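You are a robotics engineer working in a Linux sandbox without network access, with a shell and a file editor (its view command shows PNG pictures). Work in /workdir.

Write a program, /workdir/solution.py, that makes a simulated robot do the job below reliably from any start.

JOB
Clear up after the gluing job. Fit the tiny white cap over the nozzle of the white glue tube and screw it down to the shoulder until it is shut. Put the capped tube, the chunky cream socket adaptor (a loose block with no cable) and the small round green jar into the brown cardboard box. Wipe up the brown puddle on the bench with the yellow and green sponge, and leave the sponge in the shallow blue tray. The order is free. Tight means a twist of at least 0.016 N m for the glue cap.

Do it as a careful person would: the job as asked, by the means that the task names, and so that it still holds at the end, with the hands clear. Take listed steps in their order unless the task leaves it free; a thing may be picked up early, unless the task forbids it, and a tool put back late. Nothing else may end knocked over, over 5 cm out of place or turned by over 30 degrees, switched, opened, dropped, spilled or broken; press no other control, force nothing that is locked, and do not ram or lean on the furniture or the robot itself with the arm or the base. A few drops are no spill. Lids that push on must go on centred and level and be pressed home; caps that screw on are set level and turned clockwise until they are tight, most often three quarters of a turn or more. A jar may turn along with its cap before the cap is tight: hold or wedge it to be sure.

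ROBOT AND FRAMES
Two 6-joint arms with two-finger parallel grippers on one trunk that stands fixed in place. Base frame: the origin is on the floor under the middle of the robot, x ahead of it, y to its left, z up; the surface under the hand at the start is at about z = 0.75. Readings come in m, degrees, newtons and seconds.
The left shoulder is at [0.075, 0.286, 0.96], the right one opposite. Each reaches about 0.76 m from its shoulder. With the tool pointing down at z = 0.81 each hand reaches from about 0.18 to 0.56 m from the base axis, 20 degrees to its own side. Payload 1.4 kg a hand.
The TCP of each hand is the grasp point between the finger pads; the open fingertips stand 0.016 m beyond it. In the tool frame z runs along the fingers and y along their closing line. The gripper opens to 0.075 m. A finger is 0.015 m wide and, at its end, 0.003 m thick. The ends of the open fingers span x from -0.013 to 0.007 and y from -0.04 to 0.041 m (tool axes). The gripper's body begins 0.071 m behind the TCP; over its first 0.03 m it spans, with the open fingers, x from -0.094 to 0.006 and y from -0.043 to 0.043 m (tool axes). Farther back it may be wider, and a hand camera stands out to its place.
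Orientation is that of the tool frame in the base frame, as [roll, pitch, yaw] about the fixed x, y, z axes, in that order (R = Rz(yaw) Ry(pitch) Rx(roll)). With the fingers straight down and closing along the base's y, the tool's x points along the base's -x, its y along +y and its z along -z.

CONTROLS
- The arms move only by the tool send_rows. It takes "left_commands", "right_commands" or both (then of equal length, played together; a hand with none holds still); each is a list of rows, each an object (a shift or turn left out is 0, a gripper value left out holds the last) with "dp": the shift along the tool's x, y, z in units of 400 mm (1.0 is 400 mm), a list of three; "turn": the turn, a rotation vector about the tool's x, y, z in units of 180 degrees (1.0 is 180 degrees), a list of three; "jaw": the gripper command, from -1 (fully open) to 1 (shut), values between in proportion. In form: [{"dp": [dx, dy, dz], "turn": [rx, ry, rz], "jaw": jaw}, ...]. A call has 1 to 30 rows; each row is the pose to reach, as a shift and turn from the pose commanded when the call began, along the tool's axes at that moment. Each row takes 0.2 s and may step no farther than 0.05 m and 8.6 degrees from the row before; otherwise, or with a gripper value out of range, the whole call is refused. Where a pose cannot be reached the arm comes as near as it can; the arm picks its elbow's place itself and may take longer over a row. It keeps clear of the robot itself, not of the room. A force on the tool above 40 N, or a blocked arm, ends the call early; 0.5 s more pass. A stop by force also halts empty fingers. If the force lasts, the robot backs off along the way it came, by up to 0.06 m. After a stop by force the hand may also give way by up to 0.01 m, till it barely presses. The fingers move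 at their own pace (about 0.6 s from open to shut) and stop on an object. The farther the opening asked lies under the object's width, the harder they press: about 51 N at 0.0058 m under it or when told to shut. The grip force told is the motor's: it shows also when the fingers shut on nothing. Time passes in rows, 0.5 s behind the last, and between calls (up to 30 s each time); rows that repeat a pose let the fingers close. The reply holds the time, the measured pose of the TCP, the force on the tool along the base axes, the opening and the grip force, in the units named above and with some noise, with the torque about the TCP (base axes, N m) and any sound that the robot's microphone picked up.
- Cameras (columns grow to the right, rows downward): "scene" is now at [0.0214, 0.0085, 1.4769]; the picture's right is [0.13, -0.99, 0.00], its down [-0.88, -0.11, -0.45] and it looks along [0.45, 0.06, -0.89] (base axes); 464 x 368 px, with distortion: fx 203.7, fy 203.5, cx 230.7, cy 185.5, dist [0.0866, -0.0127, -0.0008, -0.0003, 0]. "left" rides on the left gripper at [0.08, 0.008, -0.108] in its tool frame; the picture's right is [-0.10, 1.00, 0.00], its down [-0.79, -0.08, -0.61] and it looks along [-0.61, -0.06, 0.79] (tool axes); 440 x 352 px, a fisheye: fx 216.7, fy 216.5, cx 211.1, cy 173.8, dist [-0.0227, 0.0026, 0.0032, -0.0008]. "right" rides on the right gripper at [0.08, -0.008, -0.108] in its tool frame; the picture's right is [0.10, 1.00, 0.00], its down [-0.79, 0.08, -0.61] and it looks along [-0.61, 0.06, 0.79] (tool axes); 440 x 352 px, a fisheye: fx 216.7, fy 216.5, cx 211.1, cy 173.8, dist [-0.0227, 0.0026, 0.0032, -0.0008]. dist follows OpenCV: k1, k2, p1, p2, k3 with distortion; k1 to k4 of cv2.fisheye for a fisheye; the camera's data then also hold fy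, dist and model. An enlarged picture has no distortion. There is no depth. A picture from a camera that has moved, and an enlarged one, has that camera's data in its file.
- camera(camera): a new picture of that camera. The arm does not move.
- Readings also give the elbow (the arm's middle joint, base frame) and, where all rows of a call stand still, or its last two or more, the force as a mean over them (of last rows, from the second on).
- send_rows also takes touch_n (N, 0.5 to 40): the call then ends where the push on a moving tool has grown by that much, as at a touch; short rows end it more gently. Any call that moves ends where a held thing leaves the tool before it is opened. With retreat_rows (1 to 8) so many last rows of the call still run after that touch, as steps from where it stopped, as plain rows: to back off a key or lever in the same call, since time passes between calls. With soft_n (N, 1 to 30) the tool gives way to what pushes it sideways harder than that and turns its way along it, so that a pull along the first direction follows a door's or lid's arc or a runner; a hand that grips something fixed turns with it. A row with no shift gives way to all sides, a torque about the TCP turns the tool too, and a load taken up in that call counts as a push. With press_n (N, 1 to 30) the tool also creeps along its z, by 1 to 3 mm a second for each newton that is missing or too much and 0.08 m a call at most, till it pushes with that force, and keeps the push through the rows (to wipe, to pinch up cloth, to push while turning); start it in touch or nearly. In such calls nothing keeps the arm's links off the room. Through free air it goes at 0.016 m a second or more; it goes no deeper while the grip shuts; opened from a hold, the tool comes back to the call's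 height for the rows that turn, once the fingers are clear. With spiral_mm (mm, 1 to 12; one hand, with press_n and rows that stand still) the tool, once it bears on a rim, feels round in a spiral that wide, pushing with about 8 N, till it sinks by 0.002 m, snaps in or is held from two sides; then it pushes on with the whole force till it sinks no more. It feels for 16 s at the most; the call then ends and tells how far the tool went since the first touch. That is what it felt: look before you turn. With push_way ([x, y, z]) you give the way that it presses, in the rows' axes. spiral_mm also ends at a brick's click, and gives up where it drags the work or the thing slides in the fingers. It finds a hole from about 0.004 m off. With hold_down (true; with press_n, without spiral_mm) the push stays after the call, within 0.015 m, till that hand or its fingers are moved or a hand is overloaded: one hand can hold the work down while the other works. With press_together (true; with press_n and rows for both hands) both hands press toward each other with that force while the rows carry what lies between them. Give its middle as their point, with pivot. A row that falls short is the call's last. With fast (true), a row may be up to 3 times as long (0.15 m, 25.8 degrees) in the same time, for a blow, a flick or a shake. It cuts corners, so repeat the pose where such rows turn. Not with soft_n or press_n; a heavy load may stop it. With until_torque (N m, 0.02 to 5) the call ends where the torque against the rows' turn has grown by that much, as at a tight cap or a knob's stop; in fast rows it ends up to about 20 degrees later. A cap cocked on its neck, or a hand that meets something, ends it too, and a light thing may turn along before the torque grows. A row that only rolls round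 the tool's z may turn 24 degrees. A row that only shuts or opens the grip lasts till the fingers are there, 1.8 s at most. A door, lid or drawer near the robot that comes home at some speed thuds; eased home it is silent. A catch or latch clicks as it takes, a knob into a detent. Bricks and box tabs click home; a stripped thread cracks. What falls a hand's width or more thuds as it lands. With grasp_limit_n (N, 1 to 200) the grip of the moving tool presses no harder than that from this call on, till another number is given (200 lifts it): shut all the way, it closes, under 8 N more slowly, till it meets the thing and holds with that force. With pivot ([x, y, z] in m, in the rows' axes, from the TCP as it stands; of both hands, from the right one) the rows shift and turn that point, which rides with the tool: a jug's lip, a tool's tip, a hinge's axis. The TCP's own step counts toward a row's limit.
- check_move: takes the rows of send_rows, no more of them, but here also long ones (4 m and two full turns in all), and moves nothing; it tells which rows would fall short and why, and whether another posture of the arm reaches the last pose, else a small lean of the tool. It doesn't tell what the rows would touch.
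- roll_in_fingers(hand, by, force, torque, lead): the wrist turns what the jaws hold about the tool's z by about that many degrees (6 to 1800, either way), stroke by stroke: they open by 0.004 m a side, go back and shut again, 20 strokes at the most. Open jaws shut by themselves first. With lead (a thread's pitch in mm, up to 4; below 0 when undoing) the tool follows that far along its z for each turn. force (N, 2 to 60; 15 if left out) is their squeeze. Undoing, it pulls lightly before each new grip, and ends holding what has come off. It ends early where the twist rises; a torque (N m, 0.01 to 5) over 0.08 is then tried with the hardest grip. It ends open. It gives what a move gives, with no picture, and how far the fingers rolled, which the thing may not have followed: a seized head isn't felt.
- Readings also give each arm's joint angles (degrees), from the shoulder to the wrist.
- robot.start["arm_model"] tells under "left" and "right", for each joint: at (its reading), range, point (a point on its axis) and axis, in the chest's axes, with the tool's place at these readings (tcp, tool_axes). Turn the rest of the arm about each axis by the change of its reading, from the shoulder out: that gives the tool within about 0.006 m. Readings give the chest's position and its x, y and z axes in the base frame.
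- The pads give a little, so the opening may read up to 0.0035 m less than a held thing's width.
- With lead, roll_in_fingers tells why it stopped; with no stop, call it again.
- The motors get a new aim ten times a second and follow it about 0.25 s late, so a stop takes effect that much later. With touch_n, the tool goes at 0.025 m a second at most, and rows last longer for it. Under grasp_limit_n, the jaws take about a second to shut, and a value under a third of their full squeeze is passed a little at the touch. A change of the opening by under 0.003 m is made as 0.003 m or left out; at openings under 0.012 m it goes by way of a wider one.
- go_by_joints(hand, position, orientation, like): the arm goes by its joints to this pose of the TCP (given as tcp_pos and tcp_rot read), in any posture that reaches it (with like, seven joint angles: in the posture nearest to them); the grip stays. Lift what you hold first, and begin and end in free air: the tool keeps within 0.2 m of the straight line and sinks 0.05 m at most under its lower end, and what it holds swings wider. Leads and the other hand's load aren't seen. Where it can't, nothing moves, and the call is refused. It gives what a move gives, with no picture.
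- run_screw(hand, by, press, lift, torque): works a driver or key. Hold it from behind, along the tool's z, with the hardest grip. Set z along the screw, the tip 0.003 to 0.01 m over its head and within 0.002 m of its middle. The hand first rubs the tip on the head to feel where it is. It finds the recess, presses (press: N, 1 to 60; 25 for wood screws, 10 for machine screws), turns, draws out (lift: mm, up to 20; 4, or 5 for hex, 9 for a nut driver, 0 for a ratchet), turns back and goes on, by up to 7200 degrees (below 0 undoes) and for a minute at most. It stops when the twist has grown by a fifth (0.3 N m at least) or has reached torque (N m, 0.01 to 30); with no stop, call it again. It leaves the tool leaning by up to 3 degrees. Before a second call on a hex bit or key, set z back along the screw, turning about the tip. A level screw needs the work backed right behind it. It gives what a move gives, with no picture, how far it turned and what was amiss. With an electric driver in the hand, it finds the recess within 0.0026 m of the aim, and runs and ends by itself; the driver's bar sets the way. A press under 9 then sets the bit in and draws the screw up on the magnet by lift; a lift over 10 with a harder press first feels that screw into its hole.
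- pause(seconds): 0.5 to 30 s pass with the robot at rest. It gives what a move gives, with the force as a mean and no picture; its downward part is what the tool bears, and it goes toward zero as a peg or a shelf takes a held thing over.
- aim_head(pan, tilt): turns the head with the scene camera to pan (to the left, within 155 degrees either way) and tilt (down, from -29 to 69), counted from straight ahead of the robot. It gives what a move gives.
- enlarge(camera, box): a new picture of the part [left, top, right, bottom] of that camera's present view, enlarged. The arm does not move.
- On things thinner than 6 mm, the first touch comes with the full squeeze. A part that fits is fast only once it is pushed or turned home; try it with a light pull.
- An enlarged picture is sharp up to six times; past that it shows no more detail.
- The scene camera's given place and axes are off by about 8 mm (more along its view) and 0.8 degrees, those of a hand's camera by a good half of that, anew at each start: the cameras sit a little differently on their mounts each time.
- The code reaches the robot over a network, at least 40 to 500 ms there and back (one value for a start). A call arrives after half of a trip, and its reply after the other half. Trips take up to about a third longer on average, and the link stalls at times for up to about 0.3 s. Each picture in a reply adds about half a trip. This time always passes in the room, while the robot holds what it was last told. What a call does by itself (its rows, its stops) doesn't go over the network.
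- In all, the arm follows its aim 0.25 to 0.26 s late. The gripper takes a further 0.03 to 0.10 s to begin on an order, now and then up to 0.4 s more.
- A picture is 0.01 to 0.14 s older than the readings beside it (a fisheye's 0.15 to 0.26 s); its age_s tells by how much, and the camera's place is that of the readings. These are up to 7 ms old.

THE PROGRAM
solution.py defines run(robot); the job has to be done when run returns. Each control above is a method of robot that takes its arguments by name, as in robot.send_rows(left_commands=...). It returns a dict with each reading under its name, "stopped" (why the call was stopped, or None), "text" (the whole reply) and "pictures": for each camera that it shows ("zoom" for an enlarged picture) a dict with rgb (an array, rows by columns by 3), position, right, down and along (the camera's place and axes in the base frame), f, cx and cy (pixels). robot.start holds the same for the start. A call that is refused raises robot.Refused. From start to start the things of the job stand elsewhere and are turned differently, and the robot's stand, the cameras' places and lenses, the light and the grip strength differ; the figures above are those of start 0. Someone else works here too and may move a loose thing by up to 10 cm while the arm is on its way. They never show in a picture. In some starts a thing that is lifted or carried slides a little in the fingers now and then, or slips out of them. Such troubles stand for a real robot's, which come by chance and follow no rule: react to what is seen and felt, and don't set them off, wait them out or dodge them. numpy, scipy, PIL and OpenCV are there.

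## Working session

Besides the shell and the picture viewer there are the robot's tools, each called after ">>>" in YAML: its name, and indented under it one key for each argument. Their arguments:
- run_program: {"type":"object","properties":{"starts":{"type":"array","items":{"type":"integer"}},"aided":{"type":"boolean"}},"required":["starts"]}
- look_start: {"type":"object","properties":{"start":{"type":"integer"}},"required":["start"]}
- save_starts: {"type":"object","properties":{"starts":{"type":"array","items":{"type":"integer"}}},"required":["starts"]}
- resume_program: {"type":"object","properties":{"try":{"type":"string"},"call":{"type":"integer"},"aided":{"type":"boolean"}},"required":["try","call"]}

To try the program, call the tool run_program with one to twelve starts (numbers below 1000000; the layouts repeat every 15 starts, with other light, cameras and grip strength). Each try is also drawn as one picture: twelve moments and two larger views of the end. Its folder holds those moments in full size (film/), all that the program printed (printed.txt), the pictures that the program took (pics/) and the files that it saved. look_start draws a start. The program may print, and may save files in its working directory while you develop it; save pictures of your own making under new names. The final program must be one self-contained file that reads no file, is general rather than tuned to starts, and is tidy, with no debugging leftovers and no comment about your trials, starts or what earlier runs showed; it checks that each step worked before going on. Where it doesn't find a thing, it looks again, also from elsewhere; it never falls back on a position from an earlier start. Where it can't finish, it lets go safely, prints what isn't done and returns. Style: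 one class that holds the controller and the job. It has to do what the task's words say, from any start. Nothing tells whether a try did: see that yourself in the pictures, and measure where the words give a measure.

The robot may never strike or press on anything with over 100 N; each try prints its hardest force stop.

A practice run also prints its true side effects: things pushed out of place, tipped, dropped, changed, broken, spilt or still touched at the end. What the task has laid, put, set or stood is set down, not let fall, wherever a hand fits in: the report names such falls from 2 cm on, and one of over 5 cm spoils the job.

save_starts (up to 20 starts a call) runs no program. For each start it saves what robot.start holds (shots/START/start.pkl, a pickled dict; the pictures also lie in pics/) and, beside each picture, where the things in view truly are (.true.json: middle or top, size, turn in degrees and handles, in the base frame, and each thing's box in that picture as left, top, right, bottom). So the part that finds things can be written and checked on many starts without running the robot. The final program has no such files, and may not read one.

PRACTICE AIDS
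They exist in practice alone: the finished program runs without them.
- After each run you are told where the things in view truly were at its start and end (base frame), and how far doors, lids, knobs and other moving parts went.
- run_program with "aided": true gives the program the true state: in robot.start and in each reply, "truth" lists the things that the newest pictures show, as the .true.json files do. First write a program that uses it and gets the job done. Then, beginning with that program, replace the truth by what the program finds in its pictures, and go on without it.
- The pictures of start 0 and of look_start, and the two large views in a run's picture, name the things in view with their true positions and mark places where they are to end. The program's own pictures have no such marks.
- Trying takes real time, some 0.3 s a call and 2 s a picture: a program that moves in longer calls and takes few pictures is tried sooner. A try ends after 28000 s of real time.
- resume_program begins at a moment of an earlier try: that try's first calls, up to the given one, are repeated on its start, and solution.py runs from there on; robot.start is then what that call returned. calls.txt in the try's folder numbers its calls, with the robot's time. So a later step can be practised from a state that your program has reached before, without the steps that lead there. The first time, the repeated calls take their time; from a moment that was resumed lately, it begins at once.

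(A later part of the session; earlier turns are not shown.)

View /tmp/a.png

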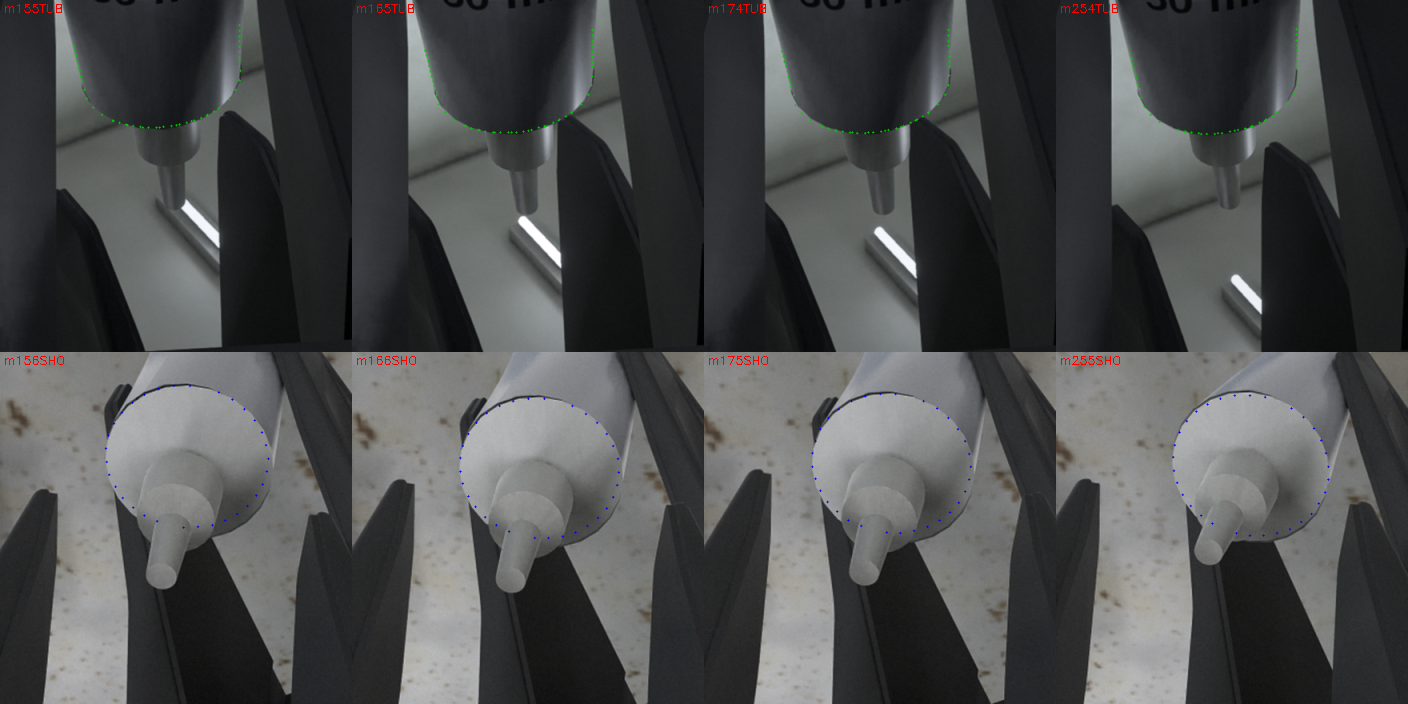

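```bash
cd /workdir/dev; wc -l p*.py dev.py; cat p0_head.py
```

```text
  421 p0_head.py
  195 p1_core.py
  130 p2_fing.py
   81 p3_move.py
   91 p4_plan.py
  158 p5_hand.py
   38 p6_wipe.py
  180 p7_cap.py
   70 p8_run.py
  107 dev.py
 1471 total
"""Clears a repair bench after a gluing job: caps the glue tube, boxes three things and wipes up a puddle.

Poses are (position, rotation matrix) pairs. The head camera's top view of the bench defines the working frame.
The arms' own readings are some degrees off, so each hand is located in that frame by matching what its camera
sees of the bench against the top view.
"""
from collections import Counter, namedtuple
from types import SimpleNamespace

import cv2
import numpy as np
from scipy import ndimage, optimize
from scipy.spatial.transform import Rotation

HANDS = ('left', 'right')
CARGO = ('tube', 'adaptor', 'jar')
BENCH = 0.75
AREA = (0.20, 0.72, -0.58, 0.56)
PIXEL = 0.0008
REACH = 0.6
UP = np.array([0.0, 0.0, 1.0])
DOWN = np.diag([-1.0, 1.0, -1.0])
ORIGIN = SimpleNamespace(pos=np.zeros(3), yaw=0.0)
PARK = {'left': (np.array([0.22, 0.47, 1.0]), DOWN), 'right': (np.array([0.22, -0.50, 1.0]), DOWN)}
FULL_OPENING = 0.075
TIP = 0.016
JOINT_LAG = np.radians([0.2, 0.68, 0.32, 0.25, 0.34, 0.3])
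JOINT_SAG = np.radians([0.0, -0.1, -0.04, 0.0, 0.0, 0.0])
# How far off the joints' zeros, the place and turn of the working frame and the turn of a hand's camera may be.
DOUBT = np.r_[np.radians([1, 1, 1.5, 3, 3, 3]), 0.012, 0.012, 0.008, np.radians([0.8] * 3 + [0.6] * 3)]
SIZE = {'tube': (0.114, 0.039, 0.026), 'cap': (0.012, 0.012, 0.019), 'adaptor': (0.084, 0.054, 0.038),
        'jar': (0.046, 0.046, 0.026), 'sponge': (0.09, 0.06, 0.032), 'tray': (0.11, 0.08, 0.018), 'box': (0.2, 0.17, 0.06),
        'upright': (0.15, 0.05, 0.16)}
# Log colours against the bench's white (red less green, green less blue, brightness), and how far each may stray.
COLOURS = {'green': ((-0.65, 0.8, -0.5), (0.33, 0.38, 0.7)), 'moss': ((-0.48, 0.31, -0.95), (0.24, 0.2, 0.6)),
           'blue': ((-0.46, -0.36, -0.7), (0.33, 0.22, 1.1)), 'azure': ((-0.8, -0.4, -0.6), (0.45, 0.22, 0.7)),
           'card': ((0.19, 0.34, -0.75), (0.11, 0.17, 0.9)), 'cream': ((0.035, 0.16, -0.15), (0.08, 0.11, 1.0)),
           'black': ((0.0, 0.0, -2.2), (0.3, 0.3, 1.3)), 'dark': ((0.05, 0.1, -1.8), (0.5, 0.6, 1.3)), 'tan': ((0.14, 0.36, -0.45), (0.1, 0.17, 0.6)),
           'brown': ((0.38, 0.68, -1.0), (0.22, 0.36, 0.7))}
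# Each thing's coloured parts, in millimetres: middle along and across, length, width (0: round), foot and top.
PARTS = {'jar': [('green', 0, 0, 45, 0, 15, 25)], 'sponge': [('moss', 0, 0, 92, 62, 29, 31)],
         'tray': [('blue', 0, 0, 109, 79, 0, 18)], 'box': [('card', 0, 0, 200, 170, 0, 60)],
         'tube': [('azure', -51, 0, 9, 38, 2.5, 2.5), ('print', -13.5, 0, 19, 21, 15.5, 15.5)],
         'adaptor': [('cream', -15, 0, 54, 52, 2, 36), ('tan', 7, 0, 4, 50, 37, 37), ('dark', -27.6, 10.6, 7.6, 3.6, 36, 36),
                     ('dark', -5.6, 10.6, 7.6, 3.6, 36, 36), ('dark', -16.6, -10, 4, 9, 36, 36)]}
LEAST_MATCH = {'jar': 0.4, 'sponge': 0.5, 'tray': 0.45, 'box': 0.35, 'tube': 0.36, 'adaptor': 0.3, 'cap': 0.55}
# Where along a thing and how high over its foot the fingertips go, the opening on the way in, the squeeze, and the
# least and the greatest width in a good hold.
Grip = namedtuple('Grip', 'along height opening force least most')
GRIPS = {'sponge': Grip(0.0, 0.012, 0.075, 8, 0.02, 0.059), 'jar': Grip(0.0, 0.007, 0.07, 25, 0.039, 0.051),
         'adaptor': Grip(-0.003, 0.009, 0.075, 35, 0.045, 0.06), 'tube': Grip(0.005, 0.004, 0.06, 20, 0.022, 0.038),
         'cap': Grip(0.0, 0.0085, 0.025, 15, 0.003, 0.012)}
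STATION = np.array([0.38, -0.13, 0.86])
TUBE_RIM, TUBE_AXIS = np.array([0.035, 0.0, 0.013]), np.array([0.99, 0.0, 0.14])
NECK_TOP = 0.0094
CAP_SUNK = 0.0048
CAP_LOOSE, CAP_SHUT, PITCH = 0.0074, 0.0054, 0.002
# From the TCP to the tube's rim while the fingers hold the shut cap by its cone, and their opening then and between strokes.
CONE_HOLD, CONE_WIDTH, CAP_OPENING = 0.034, 0.0064, 0.034
TIGHT_TWIST = 0.035
SHOULDER = [('rim', -1, 0, 12.8, -175, -15), ('rim', -1, 0, 12.8, 5, 165)]
NOZZLE_ABOVE = SHOULDER + [('rim', 1, 5.9, 4.4, -70, 70), ('rim', -1, 9.4, 4.4, -80, 80), ('wall', 1, 12, 1.15, 22, 0.75)]
TUBE_BELOW = [('rim', 0, 0, 12.7, -85, 85), ('rim', 0, 0, 12.7, -40, 40), ('wall', 0, -8, 13.2, -1, 12.8)]
NOZZLE_BELOW = TUBE_BELOW + [('wall', 0, 16, 1.0, 22.5, 0.72), ('rim', 0, 23.1, 0.7, -50, 50)]
CAP_STANDING = [('rim', -1, 4.2, 5.65, -140, 140), ('rim', -1, 19, 2.0, -180, 158), ('rim', 1, 7.1, 2.5, -80, 80),
                ('wall', 1, 8, 2.5, 17, 2.1)]
CAP_HELD = [('rim', 0, 0, 5.65, -75, 75), ('rim', 0, 23.8, 2.0, -180, 158)]
CAP_SIDE = [('wall', 0, 0.5, 5.65, 8.5, 5.65), ('rim', 0, 9, 5.65, -80, 80), ('rim', 0, 0, 5.65, -80, 80)]
CAP_MOUTH = [('rim', 1, 0, 4.45, -180, -10), ('rim', 1, 0, 4.45, 0, 170), ('wall', 0, 0.5, 5.65, 8.5, 5.65),
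             ('rim', 0, 9, 5.65, -80, 80)]


def unit(v):
    v = np.asarray(v, float)
    return v / np.linalg.norm(v, axis=-1, keepdims=True)


def rotation(vector):
    return Rotation.from_rotvec(np.reshape(vector, (-1, 3))).as_matrix().reshape(np.shape(vector) + (3,))


def rotvec(matrix):
    return Rotation.from_matrix(np.reshape(matrix, (-1, 3, 3))).as_rotvec().reshape(np.shape(matrix)[:-1])


def turn(axis, degrees):
    return rotation(unit(axis) * np.radians(degrees)[..., None])


def heading(degrees):
    return turn(UP, degrees)[..., 0]


def frame(z, x):
    """The rotation with this z axis whose x axis lies nearest to x."""
    z = unit(z)
    x = unit(np.asarray(x, float) - z * np.dot(x, z))
    return np.array([x, np.cross(z, x), z]).T


def make_view(picture):
    axes = np.array([picture['right'], picture['down'], picture['along']]).T
    lens = np.array([[picture['f'], 0, picture['cx']], [0, picture.get('fy', picture['f']), picture['cy']], [0, 0, 1.0]])
    return SimpleNamespace(rgb=picture['rgb'], pos=np.array(picture['position'], float), lens=lens,
                           rot=Rotation.from_matrix(axes).as_matrix(), model=picture.get('model'),
                           dist=np.array(picture.get('dist', np.zeros(4)), float))


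def placed(view, pos, rot):
    return SimpleNamespace(**{**vars(view), 'pos': pos, 'rot': rot})


def project(view, points):
    points = np.asarray(points, float)
    local = (points.reshape(-1, 3) - view.pos) @ view.rot
    k = view.dist
    if view.model == 'fisheye':
        r = np.hypot(local[:, 0], local[:, 1]) + 1e-12
        t = np.arctan2(r, local[:, 2])
        xy = local[:, :2] * (t * np.polyval([k[3], k[2], k[1], k[0], 1], t * t) / r)[:, None]
    else:
        xy = local[:, :2] / np.maximum(local[:, 2:], 1e-6)
        if view.model:
            r2 = np.minimum((xy ** 2).sum(1), 4)
            xy = xy * np.polyval([k[1], k[0], 1], r2)[:, None]
    return (xy * np.diag(view.lens)[:2] + view.lens[:2, 2]).reshape(points.shape[:-1] + (2,))


def rays(view, pixels):
    pixels = np.asarray(pixels, float)
    undistort = cv2.fisheye.undistortPoints if view.model == 'fisheye' else cv2.undistortPoints
    flat = undistort(np.ascontiguousarray(pixels.reshape(-1, 1, 2)), view.lens, view.dist).reshape(-1, 2)
    return unit(np.c_[flat, np.ones(len(flat))] @ view.rot.T).reshape(pixels.shape[:-1] + (3,))


def on_plane(view, pixels, height):
    ray = rays(view, pixels)
    return view.pos + ray * (height - view.pos[2]) / ray[..., 2:]


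def plan_points(pixels, area=AREA, pixel=PIXEL, height=BENCH):
    pixels = np.asarray(pixels, float)
    return np.stack([area[1] - pixels[..., 1] * pixel, area[3] - pixels[..., 0] * pixel,
                     np.full(pixels.shape[:-1], height)], -1)


def plan_pixels(points, area=AREA, pixel=PIXEL):
    points = np.asarray(points, float)
    return np.stack([area[3] - points[..., 1], area[1] - points[..., 0]], -1) / pixel


def top_view(view, area=AREA, pixel=PIXEL, height=BENCH, image=None):
    """The picture (or an image made from it) laid onto a level plane, and the mask of the part that it covers."""
    rows, cols = round((area[1] - area[0]) / pixel), round((area[3] - area[2]) / pixel)
    grid = np.stack(np.meshgrid(np.arange(cols), np.arange(rows)), -1)
    uv = project(view, plan_points(grid, area, pixel, height)).astype(np.float32)
    seen = (uv > 1).all(-1) & (uv < np.array(view.rgb.shape[1::-1]) - 2).all(-1)
    uv[~seen] = -9
    return cv2.remap(view.rgb if image is None else image, uv[..., 0], uv[..., 1], cv2.INTER_CUBIC), seen


def gray(rgb):
    return cv2.cvtColor(rgb, cv2.COLOR_RGB2GRAY)


def sample(image, pixels):
    """The image's values at these pixels (any array shape, last axis u and v)."""
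    flat = np.float32(pixels).reshape(-1, pixels.shape[-2], 2)
    values = cv2.remap(image, flat[..., 0], flat[..., 1], cv2.INTER_LINEAR, borderMode=cv2.BORDER_REPLICATE)
    return values.reshape(pixels.shape[:-1] + image.shape[2:])


def search(score, start, spread, rounds=14, count=300):
    """Maximises a score, which takes one parameter set per row, by narrowing a cloud of guesses."""
    random = np.random.default_rng(0)
    mean, cover = np.array(start, float), np.diag(np.square(spread))
    best, top = mean, -np.inf
    for _ in range(rounds):
        guesses = mean + random.standard_normal((count, len(mean))) @ np.linalg.cholesky(cover).T
        guesses[0], guesses[1] = best, mean
        values = score(guesses)
        order = np.argsort(-values)[:count // 10]
        best, top = guesses[order[0]], values[order[0]]
        mean = guesses[order].mean(0)
        cover = 0.3 * cover + 0.7 * np.cov(guesses[order].T)
    return best, float(top)


def log_gray(view, blur):
    return cv2.GaussianBlur(np.log(np.float32(gray(view.rgb)) + 8), (0, 0), blur)


def contrast(view, image, points, outward, gap):
    """How much higher the image is just outside each edge point than just inside it."""
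    return sample(image, project(view, points + outward * gap)) - sample(image, project(view, points - outward * gap))


def round_body(view, base, axis, shape, count=16):
    """Edge points, their outward directions and their signs for bodies of revolution, one per row of base and axis.

    A shape lists its edges in millimetres. A rim is (height, radius, from, to), in degrees from the side that faces
    the camera; a wall is (height, radius, height, radius) and gives both sides of the outline. The sign is 1 where
    the outside is the brighter, -1 where it is the darker and 0 where it may be either.
    """
    side = unit(np.cross(axis, view.pos - base))[:, None]
    base, axis = base[:, None], axis[:, None]
    front = np.cross(side, axis)
    points, outward, signs = [], [], []
    for kind, sign, *sizes in shape:
        if kind == 'rim':
            angle = np.radians(np.linspace(sizes[2], sizes[3], count))[:, None]
            radial = np.cos(angle) * front + np.sin(angle) * side
            points.append(base + (sizes[0] * axis + sizes[1] * radial) / 1000)
            across = unit(np.cross(np.cross(axis, radial), points[-1] - view.pos))
            outward.append(across * np.sign((across * radial).sum(-1, keepdims=True)))
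        else:
            profile = np.tile(np.linspace(sizes[:2], sizes[2:], count // 2), (2, 1)) / 1000
            outward.append(np.repeat([1, -1], count // 2)[:, None] * side)
            points.append(base + profile[:, :1] * axis + profile[:, 1:] * outward[-1])
        signs += [sign] * count
    return np.concatenate(points, 1), np.concatenate(outward, 1), np.array(signs)


def edge_match(view, image, points, outward, signs, gap, scale=0.12):
    step = np.tanh(contrast(view, image, points, outward, gap) / scale)
    return np.where(signs, signs * step, np.abs(step) * 1.3 - 0.3).mean(-1)


def fit_round(view, shape, base, axis, spread, tilt, gaps=(0.001, 0.0003), scale=0.12):
    """Lays a body of revolution onto the picture, near a guess. Returns its base, its axis and the match, up to 1.

    The spread is the guess's uncertainty along the base axes, or a matrix whose rows are its main directions.
    """
    reach = spread if np.ndim(spread) == 2 else np.diag(np.broadcast_to(spread, 3))
    lean = frame(axis, view.rot[:, 0])[:, :2].T * np.radians(np.broadcast_to(tilt, 2))[:, None]
    change, width, count = np.zeros(5), 1.0, 1500

    def score(changes):
        edges = round_body(view, base + changes[:, :3] @ reach, unit(axis + changes[:, 3:] @ lean), shape)
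        return edge_match(view, image, *edges, gap, scale) - 0.004 * (changes ** 2).sum(1)

    for gap in gaps:
        image = log_gray(view, 0.5 * gap * view.lens[0, 0] / np.linalg.norm(view.pos - base))
        narrow = np.minimum(width / np.maximum(np.linalg.norm(reach, axis=1), 1e-9), 1)
        change, quality = search(score, change, np.r_[narrow, [1.0 if width == 1 else 0.5] * 2], 10, count)
        width, count = gap, 300
    return base + change[:3] @ reach, unit(axis + change[3:] @ lean), quality


def overhead(image, pos):
    """A top view of the bench, made from pictures taken at one place, as the picture of a camera there."""
    focal, middle = (pos[2] - BENCH) / PIXEL, plan_pixels(pos)
    return SimpleNamespace(rgb=image, pos=pos, rot=frame(-UP, (0, -1, 0)), model=None, dist=np.zeros(4),
                           lens=np.array([[focal, 0, middle[0]], [0, focal, middle[1]], [0, 0, 1]]))


def tones(view):
    image = np.log(np.float32(view.rgb) + 8)
    light = image.mean(-1)
    low, high = np.percentile(light, (75, 95))
    image -= np.median(image[(light >= low) & (light <= high)], 0)
    return np.dstack([image[..., 0] - image[..., 1], image[..., 1] - image[..., 2], image.mean(-1)])


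def likeness(view, colour):
    """How like this colour each pixel is, from 0 to 1."""
    known = vars(view).setdefault('likeness', {})
    if colour == 'print' and colour not in known:
        strokes = cv2.morphologyEx(tones(view)[..., 2], cv2.MORPH_BLACKHAT, np.ones((7, 7)))
        known[colour] = cv2.morphologyEx(np.clip(strokes * 3 - 0.6, 0, 1), cv2.MORPH_CLOSE, np.ones((9, 9)))
    if colour not in known:
        middle, stray = np.float32(COLOURS[colour])
        known[colour] = 1 / (1 + (((cv2.GaussianBlur(tones(view), (0, 0), 0.7) - middle) / stray) ** 2).sum(-1) ** 3)
    return known[colour]


def blurred(view, image, pos, size):
    return cv2.GaussianBlur(image, (0, 0), size * view.lens[0, 0] / ((pos - view.pos) @ view.rot[:, 2]))


def outline(part):
    """Points round a part's top, in its thing's frame, and their outward directions."""
    x, y, length, width, _, top = np.array(part[1:]) / 1000
    if not width:
        outward = heading(np.arange(0, 360, 10))
        return (x, y, top) + outward * length / 2, outward
    count = round(20 * length / (length + width))
    outward = np.repeat(heading(np.arange(0, 360, 90)), [20 - count, count] * 2, 0)
    along = np.concatenate([np.linspace(-0.85, 0.85, n + 2)[1:-1] * (n + 1) / n for n in [20 - count, count] * 2])
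    return (x, y, top) + (outward + along[:, None] * np.cross(UP, outward)) * (length / 2, width / 2, 0), outward


def fit_thing(view, name, pos, yaw, seen=None):
    """Lays a thing's coloured parts onto the picture, near a guess. Returns it, with the match (up to 1).

    Edges count only where the mask of the seen part, if there is one, is set.
    """
    parts = [(*outline(part), (part[6] - part[5]) / 1000, min(part[3], part[4] or part[3]) / 2000) for part in PARTS[name]]

    def score(changes):
        total, rot = 1.0, np.swapaxes(turn(UP, yaw + changes[:, 2]), 1, 2)
        for (points, outward, height, half), image in zip(parts, images):
            points = pos + changes[:, None, :3] * (1, 1, 0) + (1 + changes[:, None, 3:]) * points @ rot
            outward = outward @ rot
            points[..., 2] -= height * (((view.pos - points) * outward).sum(-1) > 0)
            inside, outside = project(view, points - outward * min(gap, half)), project(view, points + outward * gap)
            step = sample(image, inside) - sample(image, outside)
            if seen is not None:
                weight = sample(seen, inside) * sample(seen, outside)
                step = step * weight / np.maximum(weight.mean(-1, keepdims=True), 0.35)
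            total = total * (np.maximum(step.mean(-1), 0) + 0.02)
        return total ** (1 / len(parts)) - 20 * changes[:, 3] ** 2

    change, reach = np.zeros(4), np.array([0.008, 0.008, 12, 0.01])
    for gap, count in ((0.006, 600), (0.002, 200)):
        images = [blurred(view, likeness(view, part[0]), pos, min(gap, sizes[3]) / 2) for part, sizes in zip(PARTS[name], parts)]
        change, match = search(score, change, reach, 8, count)
        reach = np.minimum(reach, (0.003, 0.003, 4, 1))
    return SimpleNamespace(pos=pos + change[:3] * (1, 1, 0), yaw=yaw + change[2], match=match)


def scan(view, name):
    """Rough places and turns at which the picture looks like a thing, anywhere on the bench."""
    pixel, yaws, total = 0.003, np.arange(0, 360 if len(PARTS[name]) > 1 else 180, 10), 1.0
    half = int(np.hypot(*SIZE[name][:2]) / 2 / pixel) + 6
    grid = np.stack(np.meshgrid(*[np.arange(half, -half - 1, -1) * pixel] * 2, [0], indexing='ij'), -1)[:, :, 0]
    for colour, *sizes in PARTS[name]:
        x, y, length, width, *levels = np.array(sizes) / 1000
        image, scores = cv2.GaussianBlur(likeness(view, colour), (0, 0), 1.5), []
        layer = np.minimum(*[top_view(view, pixel=pixel, height=BENCH + level, image=image)[0] for level in levels])
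        for yaw in yaws:
            beyond = (np.abs((grid @ turn(UP, yaw))[..., :2] - (x, y)) - (length / 2, (width or length) / 2)).max(-1)
            inside = np.clip(0.5 - beyond / pixel, 0, 1)
            around = (beyond < 0.012) * (1 - inside)
            scores.append(cv2.filter2D(layer, -1, np.float32(inside / inside.sum() - around / around.sum())))
        total = total * (np.maximum(scores, 0) + 0.02)
    best, found = total.max(0), []
    for _ in range(3):
        row, col = np.unravel_index(best.argmax(), best.shape)
        found.append((plan_points((col, row), pixel=pixel), float(yaws[total[:, row, col].argmax()])))
        cv2.circle(best, (int(col), int(row)), 10, -1.0, -1)
    return found


def locate(view, name, old=None):
    """The best sight of a thing anywhere in the picture, its old place included, or None."""
    guesses = scan(view, name) + ([(np.r_[old.pos[:2], BENCH], old.yaw)] if old else [])
    if name == 'box':
        guesses.append((guesses[0][0], guesses[0][1] + 90))
    best = max((fit_thing(view, name, *guess) for guess in guesses), key=lambda thing: thing.match)
    return best if best.match > LEAST_MATCH[name] else None


def carried(pos, yaw, local_pos, local_rot):
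    """A pose that is given in a thing's frame, in the working frame. Takes one or many of each."""
    rot = turn(UP, yaw)
    return pos + (rot @ local_pos[..., None])[..., 0], rot @ local_rot


def footprint(name):
    """Points round a thing's foot, in its own frame."""
    length, width = np.multiply(SIZE[name][:2], 1000)
    points = outline((None, 0, 0, length, width * (length != width), 0, 0))[0][::2]
    return points if length == width else np.r_[points, corners(name, ORIGIN)[::2]]


def corners(name, thing):
    signs = np.array([(x, y, z) for x in (-0.5, 0.5) for y in (-0.5, 0.5) for z in (0, 1)])
    return thing.pos + (signs * SIZE[name]) @ turn(UP, thing.yaw).T


def covered(plan, things):
    """The mask of the parts of the top view that these things hide."""
    mask = np.zeros(plan.rgb.shape[:2], np.uint8)
    for name, thing in things.items():
        cv2.fillConvexPoly(mask, cv2.convexHull(np.int32(project(plan, corners(name, thing)))), 1)
    return mask


def bare_bench(plan):
    """The mask of the largest pale and colourless patch of the top view."""
    pale = np.uint8((np.abs(tones(plan) - (0, 0, -0.1)) < (0.1, 0.14, 0.45)).all(-1))
    pale[:round((AREA[1] - REACH) / PIXEL)] = 0
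    _, labels, stats, _ = cv2.connectedComponentsWithStats(cv2.medianBlur(pale, 11), connectivity=4)
    bare = labels == 1 + stats[1:, cv2.CC_STAT_AREA].argmax()
    _, labels, stats, _ = cv2.connectedComponentsWithStats(np.uint8(~bare))
    return np.uint8(bare | (stats[labels, cv2.CC_STAT_AREA] * PIXEL ** 2 < 0.0005))


def specks(plan, mask, count):
    """Places of small colourless marks on the bench; its brown stains cancel out."""
    shade = cv2.GaussianBlur(tones(plan) @ np.float32((1.2, 1.2, 1)), (0, 0), 0.8)
    level = np.uint8(np.clip(170 + 100 * shade, 0, 255))
    relief = np.float32(level) - cv2.medianBlur(level, 31)
    strength = cv2.GaussianBlur(np.maximum(relief, 0), (0, 0), 5) * cv2.GaussianBlur(np.maximum(-relief, 0), (0, 0), 5) * mask
    found = []
    for _ in range(count):
        row, col = np.unravel_index(strength.argmax(), strength.shape)
        found.append(plan_points((col, row)))
        cv2.circle(strength, (int(col), int(row)), 20, 0.0, -1)
    return found


def hand_points(opening):
    """Points on the outside of a hand, in its tool frame."""
    points = [(x, side * (opening / 2 + thick), z) for side in (1, -1)
              for z, thick, span in ((0.015, 0.003, (-0.004, 0.007)), (0.0, 0.006, (-0.013, 0.005)),
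                                     (-0.02, 0.009, (-0.03, 0.0)), (-0.045, 0.012, (-0.055, -0.008))) for x in span]
    points += [(x, y, z) for x in (-0.094, -0.044, 0.006) for y in (-0.046, 0, 0.046) for z in (-0.071, -0.11)]
    points += [(x, y, z) for x, z in ((0.07, -0.098), (0.1, -0.125), (-0.044, -0.2)) for y in (-0.025, 0.025)]
    return np.array(points)


def block_distance(points, name, thing):
    """Distances from the block that a thing takes up, or from the walls of the box and the tray."""
    size = np.array(SIZE[name])
    beyond = np.abs((points - thing.pos - UP * size[2] / 2) @ turn(UP, thing.yaw)) - size / 2
    if name in ('box', 'tray'):
        inside = beyond[..., :2].max(-1, keepdims=True)
        beyond[..., :2] = np.where(inside < 0, [1, 0] * (-inside - 0.004), beyond[..., :2])
    return np.linalg.norm(np.maximum(beyond, 0), axis=-1) + np.minimum(beyond.max(-1), 0)
```

```bash
cd /workdir/dev; cat p1_core.py p2_fing.py
```

```text
class Job:
    def __init__(self, robot):
        self.robot = robot
        self.state = dict(robot.start)
        self.command = {hand: self.reading(hand) for hand in HANDS}
        self.jaw = {hand: -1.0 for hand in HANDS}
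        self.offset = {hand: (np.zeros(3), np.eye(3)) for hand in HANDS}
        self.lag = {hand: JOINT_LAG for hand in HANDS}
        self.arm = {hand: self.arm_model(hand) for hand in HANDS}
        self.eye = {hand: make_view(robot.start['pictures'][hand]) for hand in HANDS}
        self.mount = {}
        for hand, view in self.eye.items():
            pos, rot = self.reading(hand)
            self.mount[hand] = (rot.T @ (view.pos - pos), rot.T @ view.rot)
        self.sift = cv2.SIFT_create(contrastThreshold=0.01)
        self.sightings = {hand: [] for hand in HANDS}
        self.head = None
        self.stirred = False
        self.things = {}
        self.packed = {}
        self.to_turn = None
        self.tight = False
        self.load = {hand: None for hand in HANDS}

    # ---- arms

    def call(self, control, **arguments):
        if self.stirred and arguments.get('camera') in HANDS:  # a hand's pictures are older than its readings
            self.robot.pause(seconds=0.5)
        reply = getattr(self.robot, control)(**arguments)
        self.state.update(reply)
        self.stirred = control in ('send_rows', 'go_by_joints')
        return reply

    def reading(self, hand):
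        rot = Rotation.from_euler('xyz', self.state[hand + '_tcp_rot'], degrees=True).as_matrix()
        return np.array(self.state[hand + '_tcp_pos'], float), rot

    def pose(self, hand):
        """Where the tool is in the working frame."""
        (pos, rot), (shift, twist) = self.reading(hand), self.offset[hand]
        return pos + shift, rot @ twist

    def as_read(self, hand, pos, rot):
        shift, twist = self.offset[hand]
        return np.asarray(pos, float) - shift, rot @ twist.T

    def width(self, hand):
        return self.state[hand + '_width']

    def arm_model(self, hand):
        model, chest = self.state['arm_model'][hand], np.array(self.state['chest position'])
        at, limits, points, axes = (np.delete(np.array(model[key]), 2, 0) for key in ('at', 'range', 'point', 'axis'))
        limits[2, 0] = 27.0
        return SimpleNamespace(at=np.radians(at), limits=np.radians(limits), points=points + chest, axes=unit(axes),
                               pos=model['tcp'] + chest,
                               rot=Rotation.from_matrix(np.array(model['tool_axes']).T).as_matrix())

    def forward(self, hand, angles):
        """The tool's position and rotation, and each joint's point and axis, for one or many sets of angles."""
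        arm, points, axes = self.arm[hand], [], []
        steps = rotation((angles - arm.at)[..., None] * arm.axes)
        rot, shift = np.broadcast_to(np.eye(3), angles.shape[:-1] + (3, 3)), 0.0
        for joint, (point, axis) in enumerate(zip(arm.points, arm.axes)):
            points.append(rot @ point + shift)
            axes.append(rot @ axis)
            rot = rot @ steps[..., joint, :, :]
            shift = points[-1] - rot @ point
        return rot @ arm.pos + shift, rot @ arm.rot, np.stack(points, -2), np.stack(axes, -2)

    def inverse(self, hand, pos, rot, angles):
        """Joint angles, near the given ones, at which the tool reads so, and whether they get there."""
        for _ in range(25):
            at, now, points, axes = self.forward(hand, angles)
            error = np.concatenate([pos - at, 0.2 * rotvec(rot @ np.swapaxes(now, -1, -2))], -1)
            reached = np.linalg.norm(error, axis=-1) < 5e-5
            if reached.all():
                break
            effect = np.concatenate([np.cross(axes, at[..., None, :] - points), 0.2 * axes], -1)
            step = np.linalg.solve(effect @ np.swapaxes(effect, -1, -2) + 1e-5 * np.eye(6), effect @ error[..., None])[..., 0]
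            step *= 0.5 / np.maximum(np.abs(step).max(-1, keepdims=True), 0.5)
            angles = np.clip(angles + step, *self.arm[hand].limits.T)
        return angles, reached

    def solve(self, hand, pos, rot):
        """Joint angles for one or many working-frame poses, and whether each is within reach."""
        pos, rot = self.as_read(hand, pos, rot)
        out = pos - 0.2 * rot[..., 2] - 0.044 * rot[..., 0] - self.arm[hand].points[0]
        bearing = np.arctan2(out[..., 1], out[..., 0])
        roll = (bearing - np.arctan2(rot[..., 1, 1], rot[..., 0, 1]) + 1.5 * np.pi) % (2 * np.pi) - np.pi
        seed = np.radians([0, 45, 80, 45, 90, 0]) + np.zeros(bearing.shape + (6,))
        mirror = self.arm[hand].axes[0, 2]
        seed[..., 0], seed[..., 5] = mirror * bearing, mirror * np.clip(roll, -2, 2)
        return self.inverse(hand, pos, rot, seed)

    def angles(self, hand):
        """The joint angles at which the arm's model gives the tool's reading."""
        return self.inverse(hand, *self.reading(hand), np.radians(np.delete(self.state[hand + '_joint angles'], 2)))[0]

    def flaws(self, hand, angles):
        """How the tool's place and turn change with each of the errors in DOUBT."""
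        pos, rot, points, axes = self.forward(hand, angles)
        none, each = np.zeros((3, 3)), np.eye(3)
        return np.block([[np.cross(axes, pos - points).T, each, none, none], [axes.T, none, each, rot]])

    def expect(self, hand, angles):
        """Sets the hand's offset to what its sightings so far foretell at these joint angles."""
        effects, seen = [np.diag(1 / DOUBT)], [np.zeros(len(DOUBT))]
        for then, error in self.sightings[hand]:
            weight = np.repeat([500, 170], 3) / (0.3 + np.linalg.norm(angles - then))
            effects.append(self.flaws(hand, then) * weight[:, None])
            seen.append(error * weight)
        error = self.flaws(hand, angles) @ np.linalg.lstsq(np.concatenate(effects), np.concatenate(seen), rcond=None)[0]
        self.offset[hand] = error[:3], rotation(error[3:] @ self.forward(hand, angles)[1])

    def play(self, hand, path, **options):
        """Sends a hand along a list of (position, rotation, jaw), given as readings. Tells whether a torque ended it."""
        for first in range(0, len(path), 30):
            (origin, axes), part = self.command[hand], path[first:first + 30]
            rows = [dict(dp=(axes.T @ (pos - origin) / 0.4).tolist(), turn=(rotvec(axes.T @ rot) / np.pi).tolist(),
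                         jaw=float(jaw)) for pos, rot, jaw in part]
            reply = self.call('send_rows', **{hand + '_commands': rows}, **options)
            short = 'out of reach' in reply['text'] and 'row %d:' % len(rows) in reply['text']
            self.command[hand], self.jaw[hand] = self.reading(hand) if short else part[-1][:2], part[-1][2]
            if reply['stopped']:
                self.command = {each: self.reading(each) for each in HANDS}
            if reply['stopped'] and 'until_torque' in options and 'torque' in reply['stopped']:
                return True
            if reply['stopped']:
                raise RuntimeError('the %s hand stopped: %s' % (hand, reply['stopped']))
        return False

    # ---- cameras

    def zoom(self, camera, box):
        return make_view(self.call('enlarge', camera=camera, box=[int(round(v)) for v in box])['pictures']['zoom'])

    def head_zoom(self, points):
        """An enlarged head picture that holds these points."""
        uv = project(self.head, points)
        middle, half = (uv.min(0) + uv.max(0)) / 2, max(np.ptp(uv, axis=0).max() / 2, 38)
        size = np.array(self.head.rgb.shape[1::-1])
        return self.zoom('scene', np.r_[np.maximum(middle - half, 0), np.minimum(middle + half, size)])

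    def hand_view(self, hand, target, half):
        """An enlarged picture of a hand's camera round a point, placed in the working frame."""
        whole = placed(self.eye[hand], *self.camera_pose(hand))
        size = np.array(whole.rgb.shape[1::-1])
        middle = np.clip(project(whole, target), half, size - half)
        return placed(self.zoom(hand, np.r_[middle - half, middle + half]), *self.camera_pose(hand))

    def camera_pose(self, hand):
        (pos, rot), (place, axes) = self.pose(hand), self.mount[hand]
        return pos + rot @ place, rot @ axes

    def register(self, hand, view):
        """Corrects the hand's pose, and the view's with it, by the bench marks that the view shows."""
        image, seen = top_view(view)
        if seen.sum() < 5000:
            return False
        keys, descriptors = self.sift.detectAndCompute(gray(image), cv2.erode(np.uint8(seen), np.ones((7, 7))))
        if len(keys) < 20:
            return False
        points = plan_points([key.pt for key in keys])
        near = np.flatnonzero(((self.landmarks > points.min(0) - 0.04) & (self.landmarks < points.max(0) + 0.04)).all(1))
        pairs = cv2.BFMatcher().knnMatch(descriptors, self.descriptors[near], k=2)
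        pairs = np.array([(p[0].queryIdx, near[p[0].trainIdx]) for p in pairs
                          if len(p) == 2 and p[0].distance < 0.85 * p[1].distance]).reshape(-1, 2).astype(int)
        points, marks = points[pairs[:, 0]], self.landmarks[pairs[:, 1]]
        close = np.linalg.norm(points - marks, axis=1) < 0.06
        if close.sum() < 20:
            return False
        points, marks = points[close], marks[close]
        agree = cv2.findHomography(points[:, :2], marks[:, :2], cv2.RANSAC, 0.0009)[1].ravel() > 0
        if agree.sum() < 20:
            return False
        local, marks = (points[agree] - view.pos) @ view.rot, marks[agree]

        def misfit(change):
            ray = local @ (cv2.Rodrigues(change[3:])[0] @ view.rot).T
            pos = view.pos + change[:3]
            hit = pos + ray * (BENCH - pos[2]) / ray[:, 2:]
            return np.r_[(hit - marks)[:, :2].ravel() / 0.0004, change[:3] / 0.01, change[3:] / 0.05]

        change = optimize.least_squares(misfit, np.zeros(6), loss='soft_l1', x_scale=0.01).x
        if np.linalg.norm(change[:3]) > 0.055 or np.linalg.norm(change[3:]) > 0.2 or np.median(np.abs(misfit(change))) > 1.5:
            return False
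        view.pos, view.rot = view.pos + change[:3], cv2.Rodrigues(change[3:])[0] @ view.rot
        (place, axes), (pos, rot) = self.mount[hand], self.reading(hand)
        tool = view.rot @ axes.T
        self.offset[hand] = (view.pos - tool @ place - pos, rot.T @ tool)
        self.sightings[hand].append((self.angles(hand), np.r_[self.offset[hand][0], rotvec(tool @ rot.T)]))
        self.matched = int(agree.sum())
        return True

    def fit_fingers(self, hand, view):
        """The shift of the hand's camera, in tool axes, that lays the fingertips' outline onto the picture."""
        points, outward = [], []
        for sign in (1, -1):
            face = np.array([0.0, sign * (self.width(hand) / 2 + 0.0004), TIP])
            for first, last, normal in (((6.5, 0, 0), (-3, 0, 0), (0, -1, 0)),
                                        ((7.1, 0.3, 0), (7.1, 1.0, 0), (1, 0, 0)),
                                        ((7.6, 1.3, 0), (7.6, 2.1, 0), (1, 0, 0)),
                                        ((6.8, 3.15, 0), (5.5, 3.8, 0), (0.45, 0.9, 0))):
                points.append(face + np.linspace(first, last, 8) * (0.001, 0.001 * sign, 0.001))
                outward += [np.multiply(normal, (1, sign, 1))] * 8
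        points, outward = np.concatenate(points), np.array(outward)
        view, shift = placed(view, *self.mount[hand]), np.zeros(3)
        for gap, spread, count in ((0.0012, 0.004, 1500), (0.0004, 0.0007, 300)):
            image = log_gray(view, gap * 2000)
            shift, quality = search(lambda s: np.tanh(contrast(view, image, points - s[:, None], outward, gap) / 0.6).mean(1),
                                    shift, [spread] * 3, count=count)
        return shift, quality

    def survey(self):
        """Parks the arms, makes the top view of the bench and finds the things and the free room in it."""
        for hand in HANDS:
            self.park(hand)
        if self.head is None:
            self.call('aim_head', pan=0, tilt=58)
            self.head = make_view(self.call('camera', camera='scene')['pictures']['scene'])
        image, edges = None, np.linspace(AREA[2], AREA[3], 4)
        for index in (0, 2, 1):
            tile, seen = top_view(self.head_zoom([(x, y, BENCH) for x in (AREA[0] + 0.04, AREA[1]) for y in edges[index:index + 2]]))
            image = tile if image is None else np.where(seen[..., None], tile, image)
        self.plan = overhead(image, self.head.pos)
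        self.find_things()
        bare = bare_bench(self.plan) * (1 - covered(self.plan, self.things))
        self.room = cv2.distanceTransform(bare, cv2.DIST_L2, 3) * PIXEL
        keys, self.descriptors = self.sift.detectAndCompute(gray(image), bare)
        self.landmarks = plan_points([key.pt for key in keys])
        dark = cv2.morphologyEx(np.uint8(tones(self.plan)[..., 2] < -0.8), cv2.MORPH_OPEN, np.ones((45, 45)))
        dark[round((AREA[1] - 0.5) / PIXEL):] = 0
        dark[np.maximum(likeness(self.plan, 'card'), likeness(self.plan, 'moss')) + likeness(self.plan, 'blue') > 0.3] = 0
        self.to_tall = cv2.distanceTransform(1 - cv2.morphologyEx(dark, cv2.MORPH_OPEN, np.ones((31, 31))), cv2.DIST_L2, 3) * PIXEL
        if self.to_turn is None:
            self.find_cap(self.plan, self.room > 0.006)
        self.find_puddle(bare)

    def find_things(self):
        old = self.things
        self.things = {name: thing for name in PARTS for thing in [locate(self.plan, name, old.get(name))] if thing}
        if 'box' in old and 'box' in self.things:
            self.things['box'].yaw -= 180 * round((self.things['box'].yaw - old['box'].yaw) / 180)
        sponge, tube = self.things.get('sponge'), self.things.get('tube')
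        if sponge:
            tray = fit_thing(self.plan, 'tray', sponge.pos, sponge.yaw, 1 - np.float32(covered(self.plan, {'sponge': sponge})))
            if tray.match > max(LEAST_MATCH['tray'], getattr(self.things.get('tray'), 'match', 0)):
                self.things['tray'] = tray
        adaptor = self.things.get('adaptor')
        if tube and 'adaptor' not in self.packed:
            raised = self.head.pos + (tube.pos - self.head.pos) * (1 - SIZE['adaptor'][2] / (self.head.pos[2] - BENCH))
            if not adaptor or np.linalg.norm((raised - adaptor.pos)[:2]) < 0.025:
                tube = self.things['tube'] = fit_thing(self.plan, 'tube', raised, tube.yaw)
                self.things['adaptor'] = SimpleNamespace(pos=np.r_[tube.pos[:2], BENCH], yaw=tube.yaw)
        for name in CARGO:
            self.note_packing(name)
        self.place_packed()

    def inside(self, name, container):
        """Whether a thing lies within the walls of the box or the tray."""
        if name not in self.things or container not in self.things:
            return False
        thing, around = self.things[name], self.things[container]
        points = (thing.pos + footprint(name) @ turn(UP, thing.yaw).T - around.pos) @ turn(UP, around.yaw)
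        return bool((np.abs(points) < np.array(SIZE[container]) / 2 + 0.002)[:, :2].all())

    def note_packing(self, name):
        thing, box = self.things.get(name), self.things.get('box')
        if self.inside(name, 'box'):
            self.packed[name] = (thing.pos - box.pos) @ turn(UP, box.yaw), thing.yaw - box.yaw
        elif thing and box and getattr(thing, 'match', 0) > LEAST_MATCH[name] + 0.15:
            self.packed.pop(name, None)

    def place_packed(self):
        box = self.things.get('box')
        for name, (pos, yaw) in self.packed.items() if box else ():
            self.things[name] = SimpleNamespace(pos=box.pos + turn(UP, box.yaw) @ pos, yaw=box.yaw + yaw)

    def find_cap(self, plan, mask):
        fits = [fit_round(plan, CAP_STANDING, pos, UP, (0.004, 0.004, 0), 0, (0.0015, 0.0008))
                for pos in specks(plan, mask, 14)]
        pos, _, match = max(fits, key=lambda fit: fit[2])
        if match > 0.7:
            self.things['cap'] = SimpleNamespace(pos=pos, yaw=0.0, match=match)

    def find_puddle(self, bare):
        """Notes the points of the brown patches that lie on the bench and are wider than its stains."""
        wet = (likeness(self.plan, 'brown') > 0.5) * (1 - covered(self.plan, self.things))
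        labels, count = ndimage.label(cv2.morphologyEx(wet, cv2.MORPH_OPEN, np.ones((7, 7))))
        self.puddle = np.zeros((0, 3))
        for label in range(1, count + 1):
            patch = np.uint8(labels == label)
            border = cv2.dilate(patch, np.ones((25, 25))) > cv2.dilate(patch, np.ones((13, 13)))
            if bare[border].mean() > 0.6:
                self.puddle = np.r_[self.puddle, plan_points(np.argwhere(patch)[:, ::-1])]

    def look(self, hand, target=None):
        """A picture of the hand's camera, whole or enlarged round a point, by which the hand's pose is corrected."""
        if target is None:
            view = placed(make_view(self.call('camera', camera=hand)['pictures'][hand]), *self.camera_pose(hand))
        else:
            view = self.hand_view(hand, target, 130)
        self.register(hand, view)
        return view

    def calibrate(self, hand):
        """Finds where the hand's camera sits, by the fingertips against a bare part of the bench."""
        grid = plan_points(np.argwhere(self.room[::25, ::25] > 0.02)[:, ::-1] * 25)
        spots = grid + UP * 0.06
        marks = (np.linalg.norm(grid[:, None, :2] - self.landmarks[:, :2], axis=-1) < 0.07).sum(1)
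        behind = np.min([sample(self.room, plan_pixels(grid + (0.035, side, 0))[None])[0] for side in (-0.04, 0.04)], 0)
        cost = self.strain(hand, spots, np.broadcast_to(DOWN, (len(spots), 3, 3)), 0.05) - np.minimum(behind, 0.02) * 100 - np.minimum(marks, 300) / 300
        for _ in range(3):
            spot = spots[cost.argmin()]
            self.travel(hand, spot, DOWN, 0.05)
            self.grip(hand, 0.05)
            shift, match = self.fit_fingers(hand, self.hand_view(hand, self.pose(hand)[0], 75))
            if match > 0.6:
                self.mount[hand] = (self.mount[hand][0] + shift, self.mount[hand][1])
                if self.register(hand, self.hand_view(hand, spot - UP * 0.06, 130)):
                    return
            cost += 3 * (np.linalg.norm(spots - spot, axis=1) < 0.04)
        raise RuntimeError('the %s hand could not be located' % hand)
```

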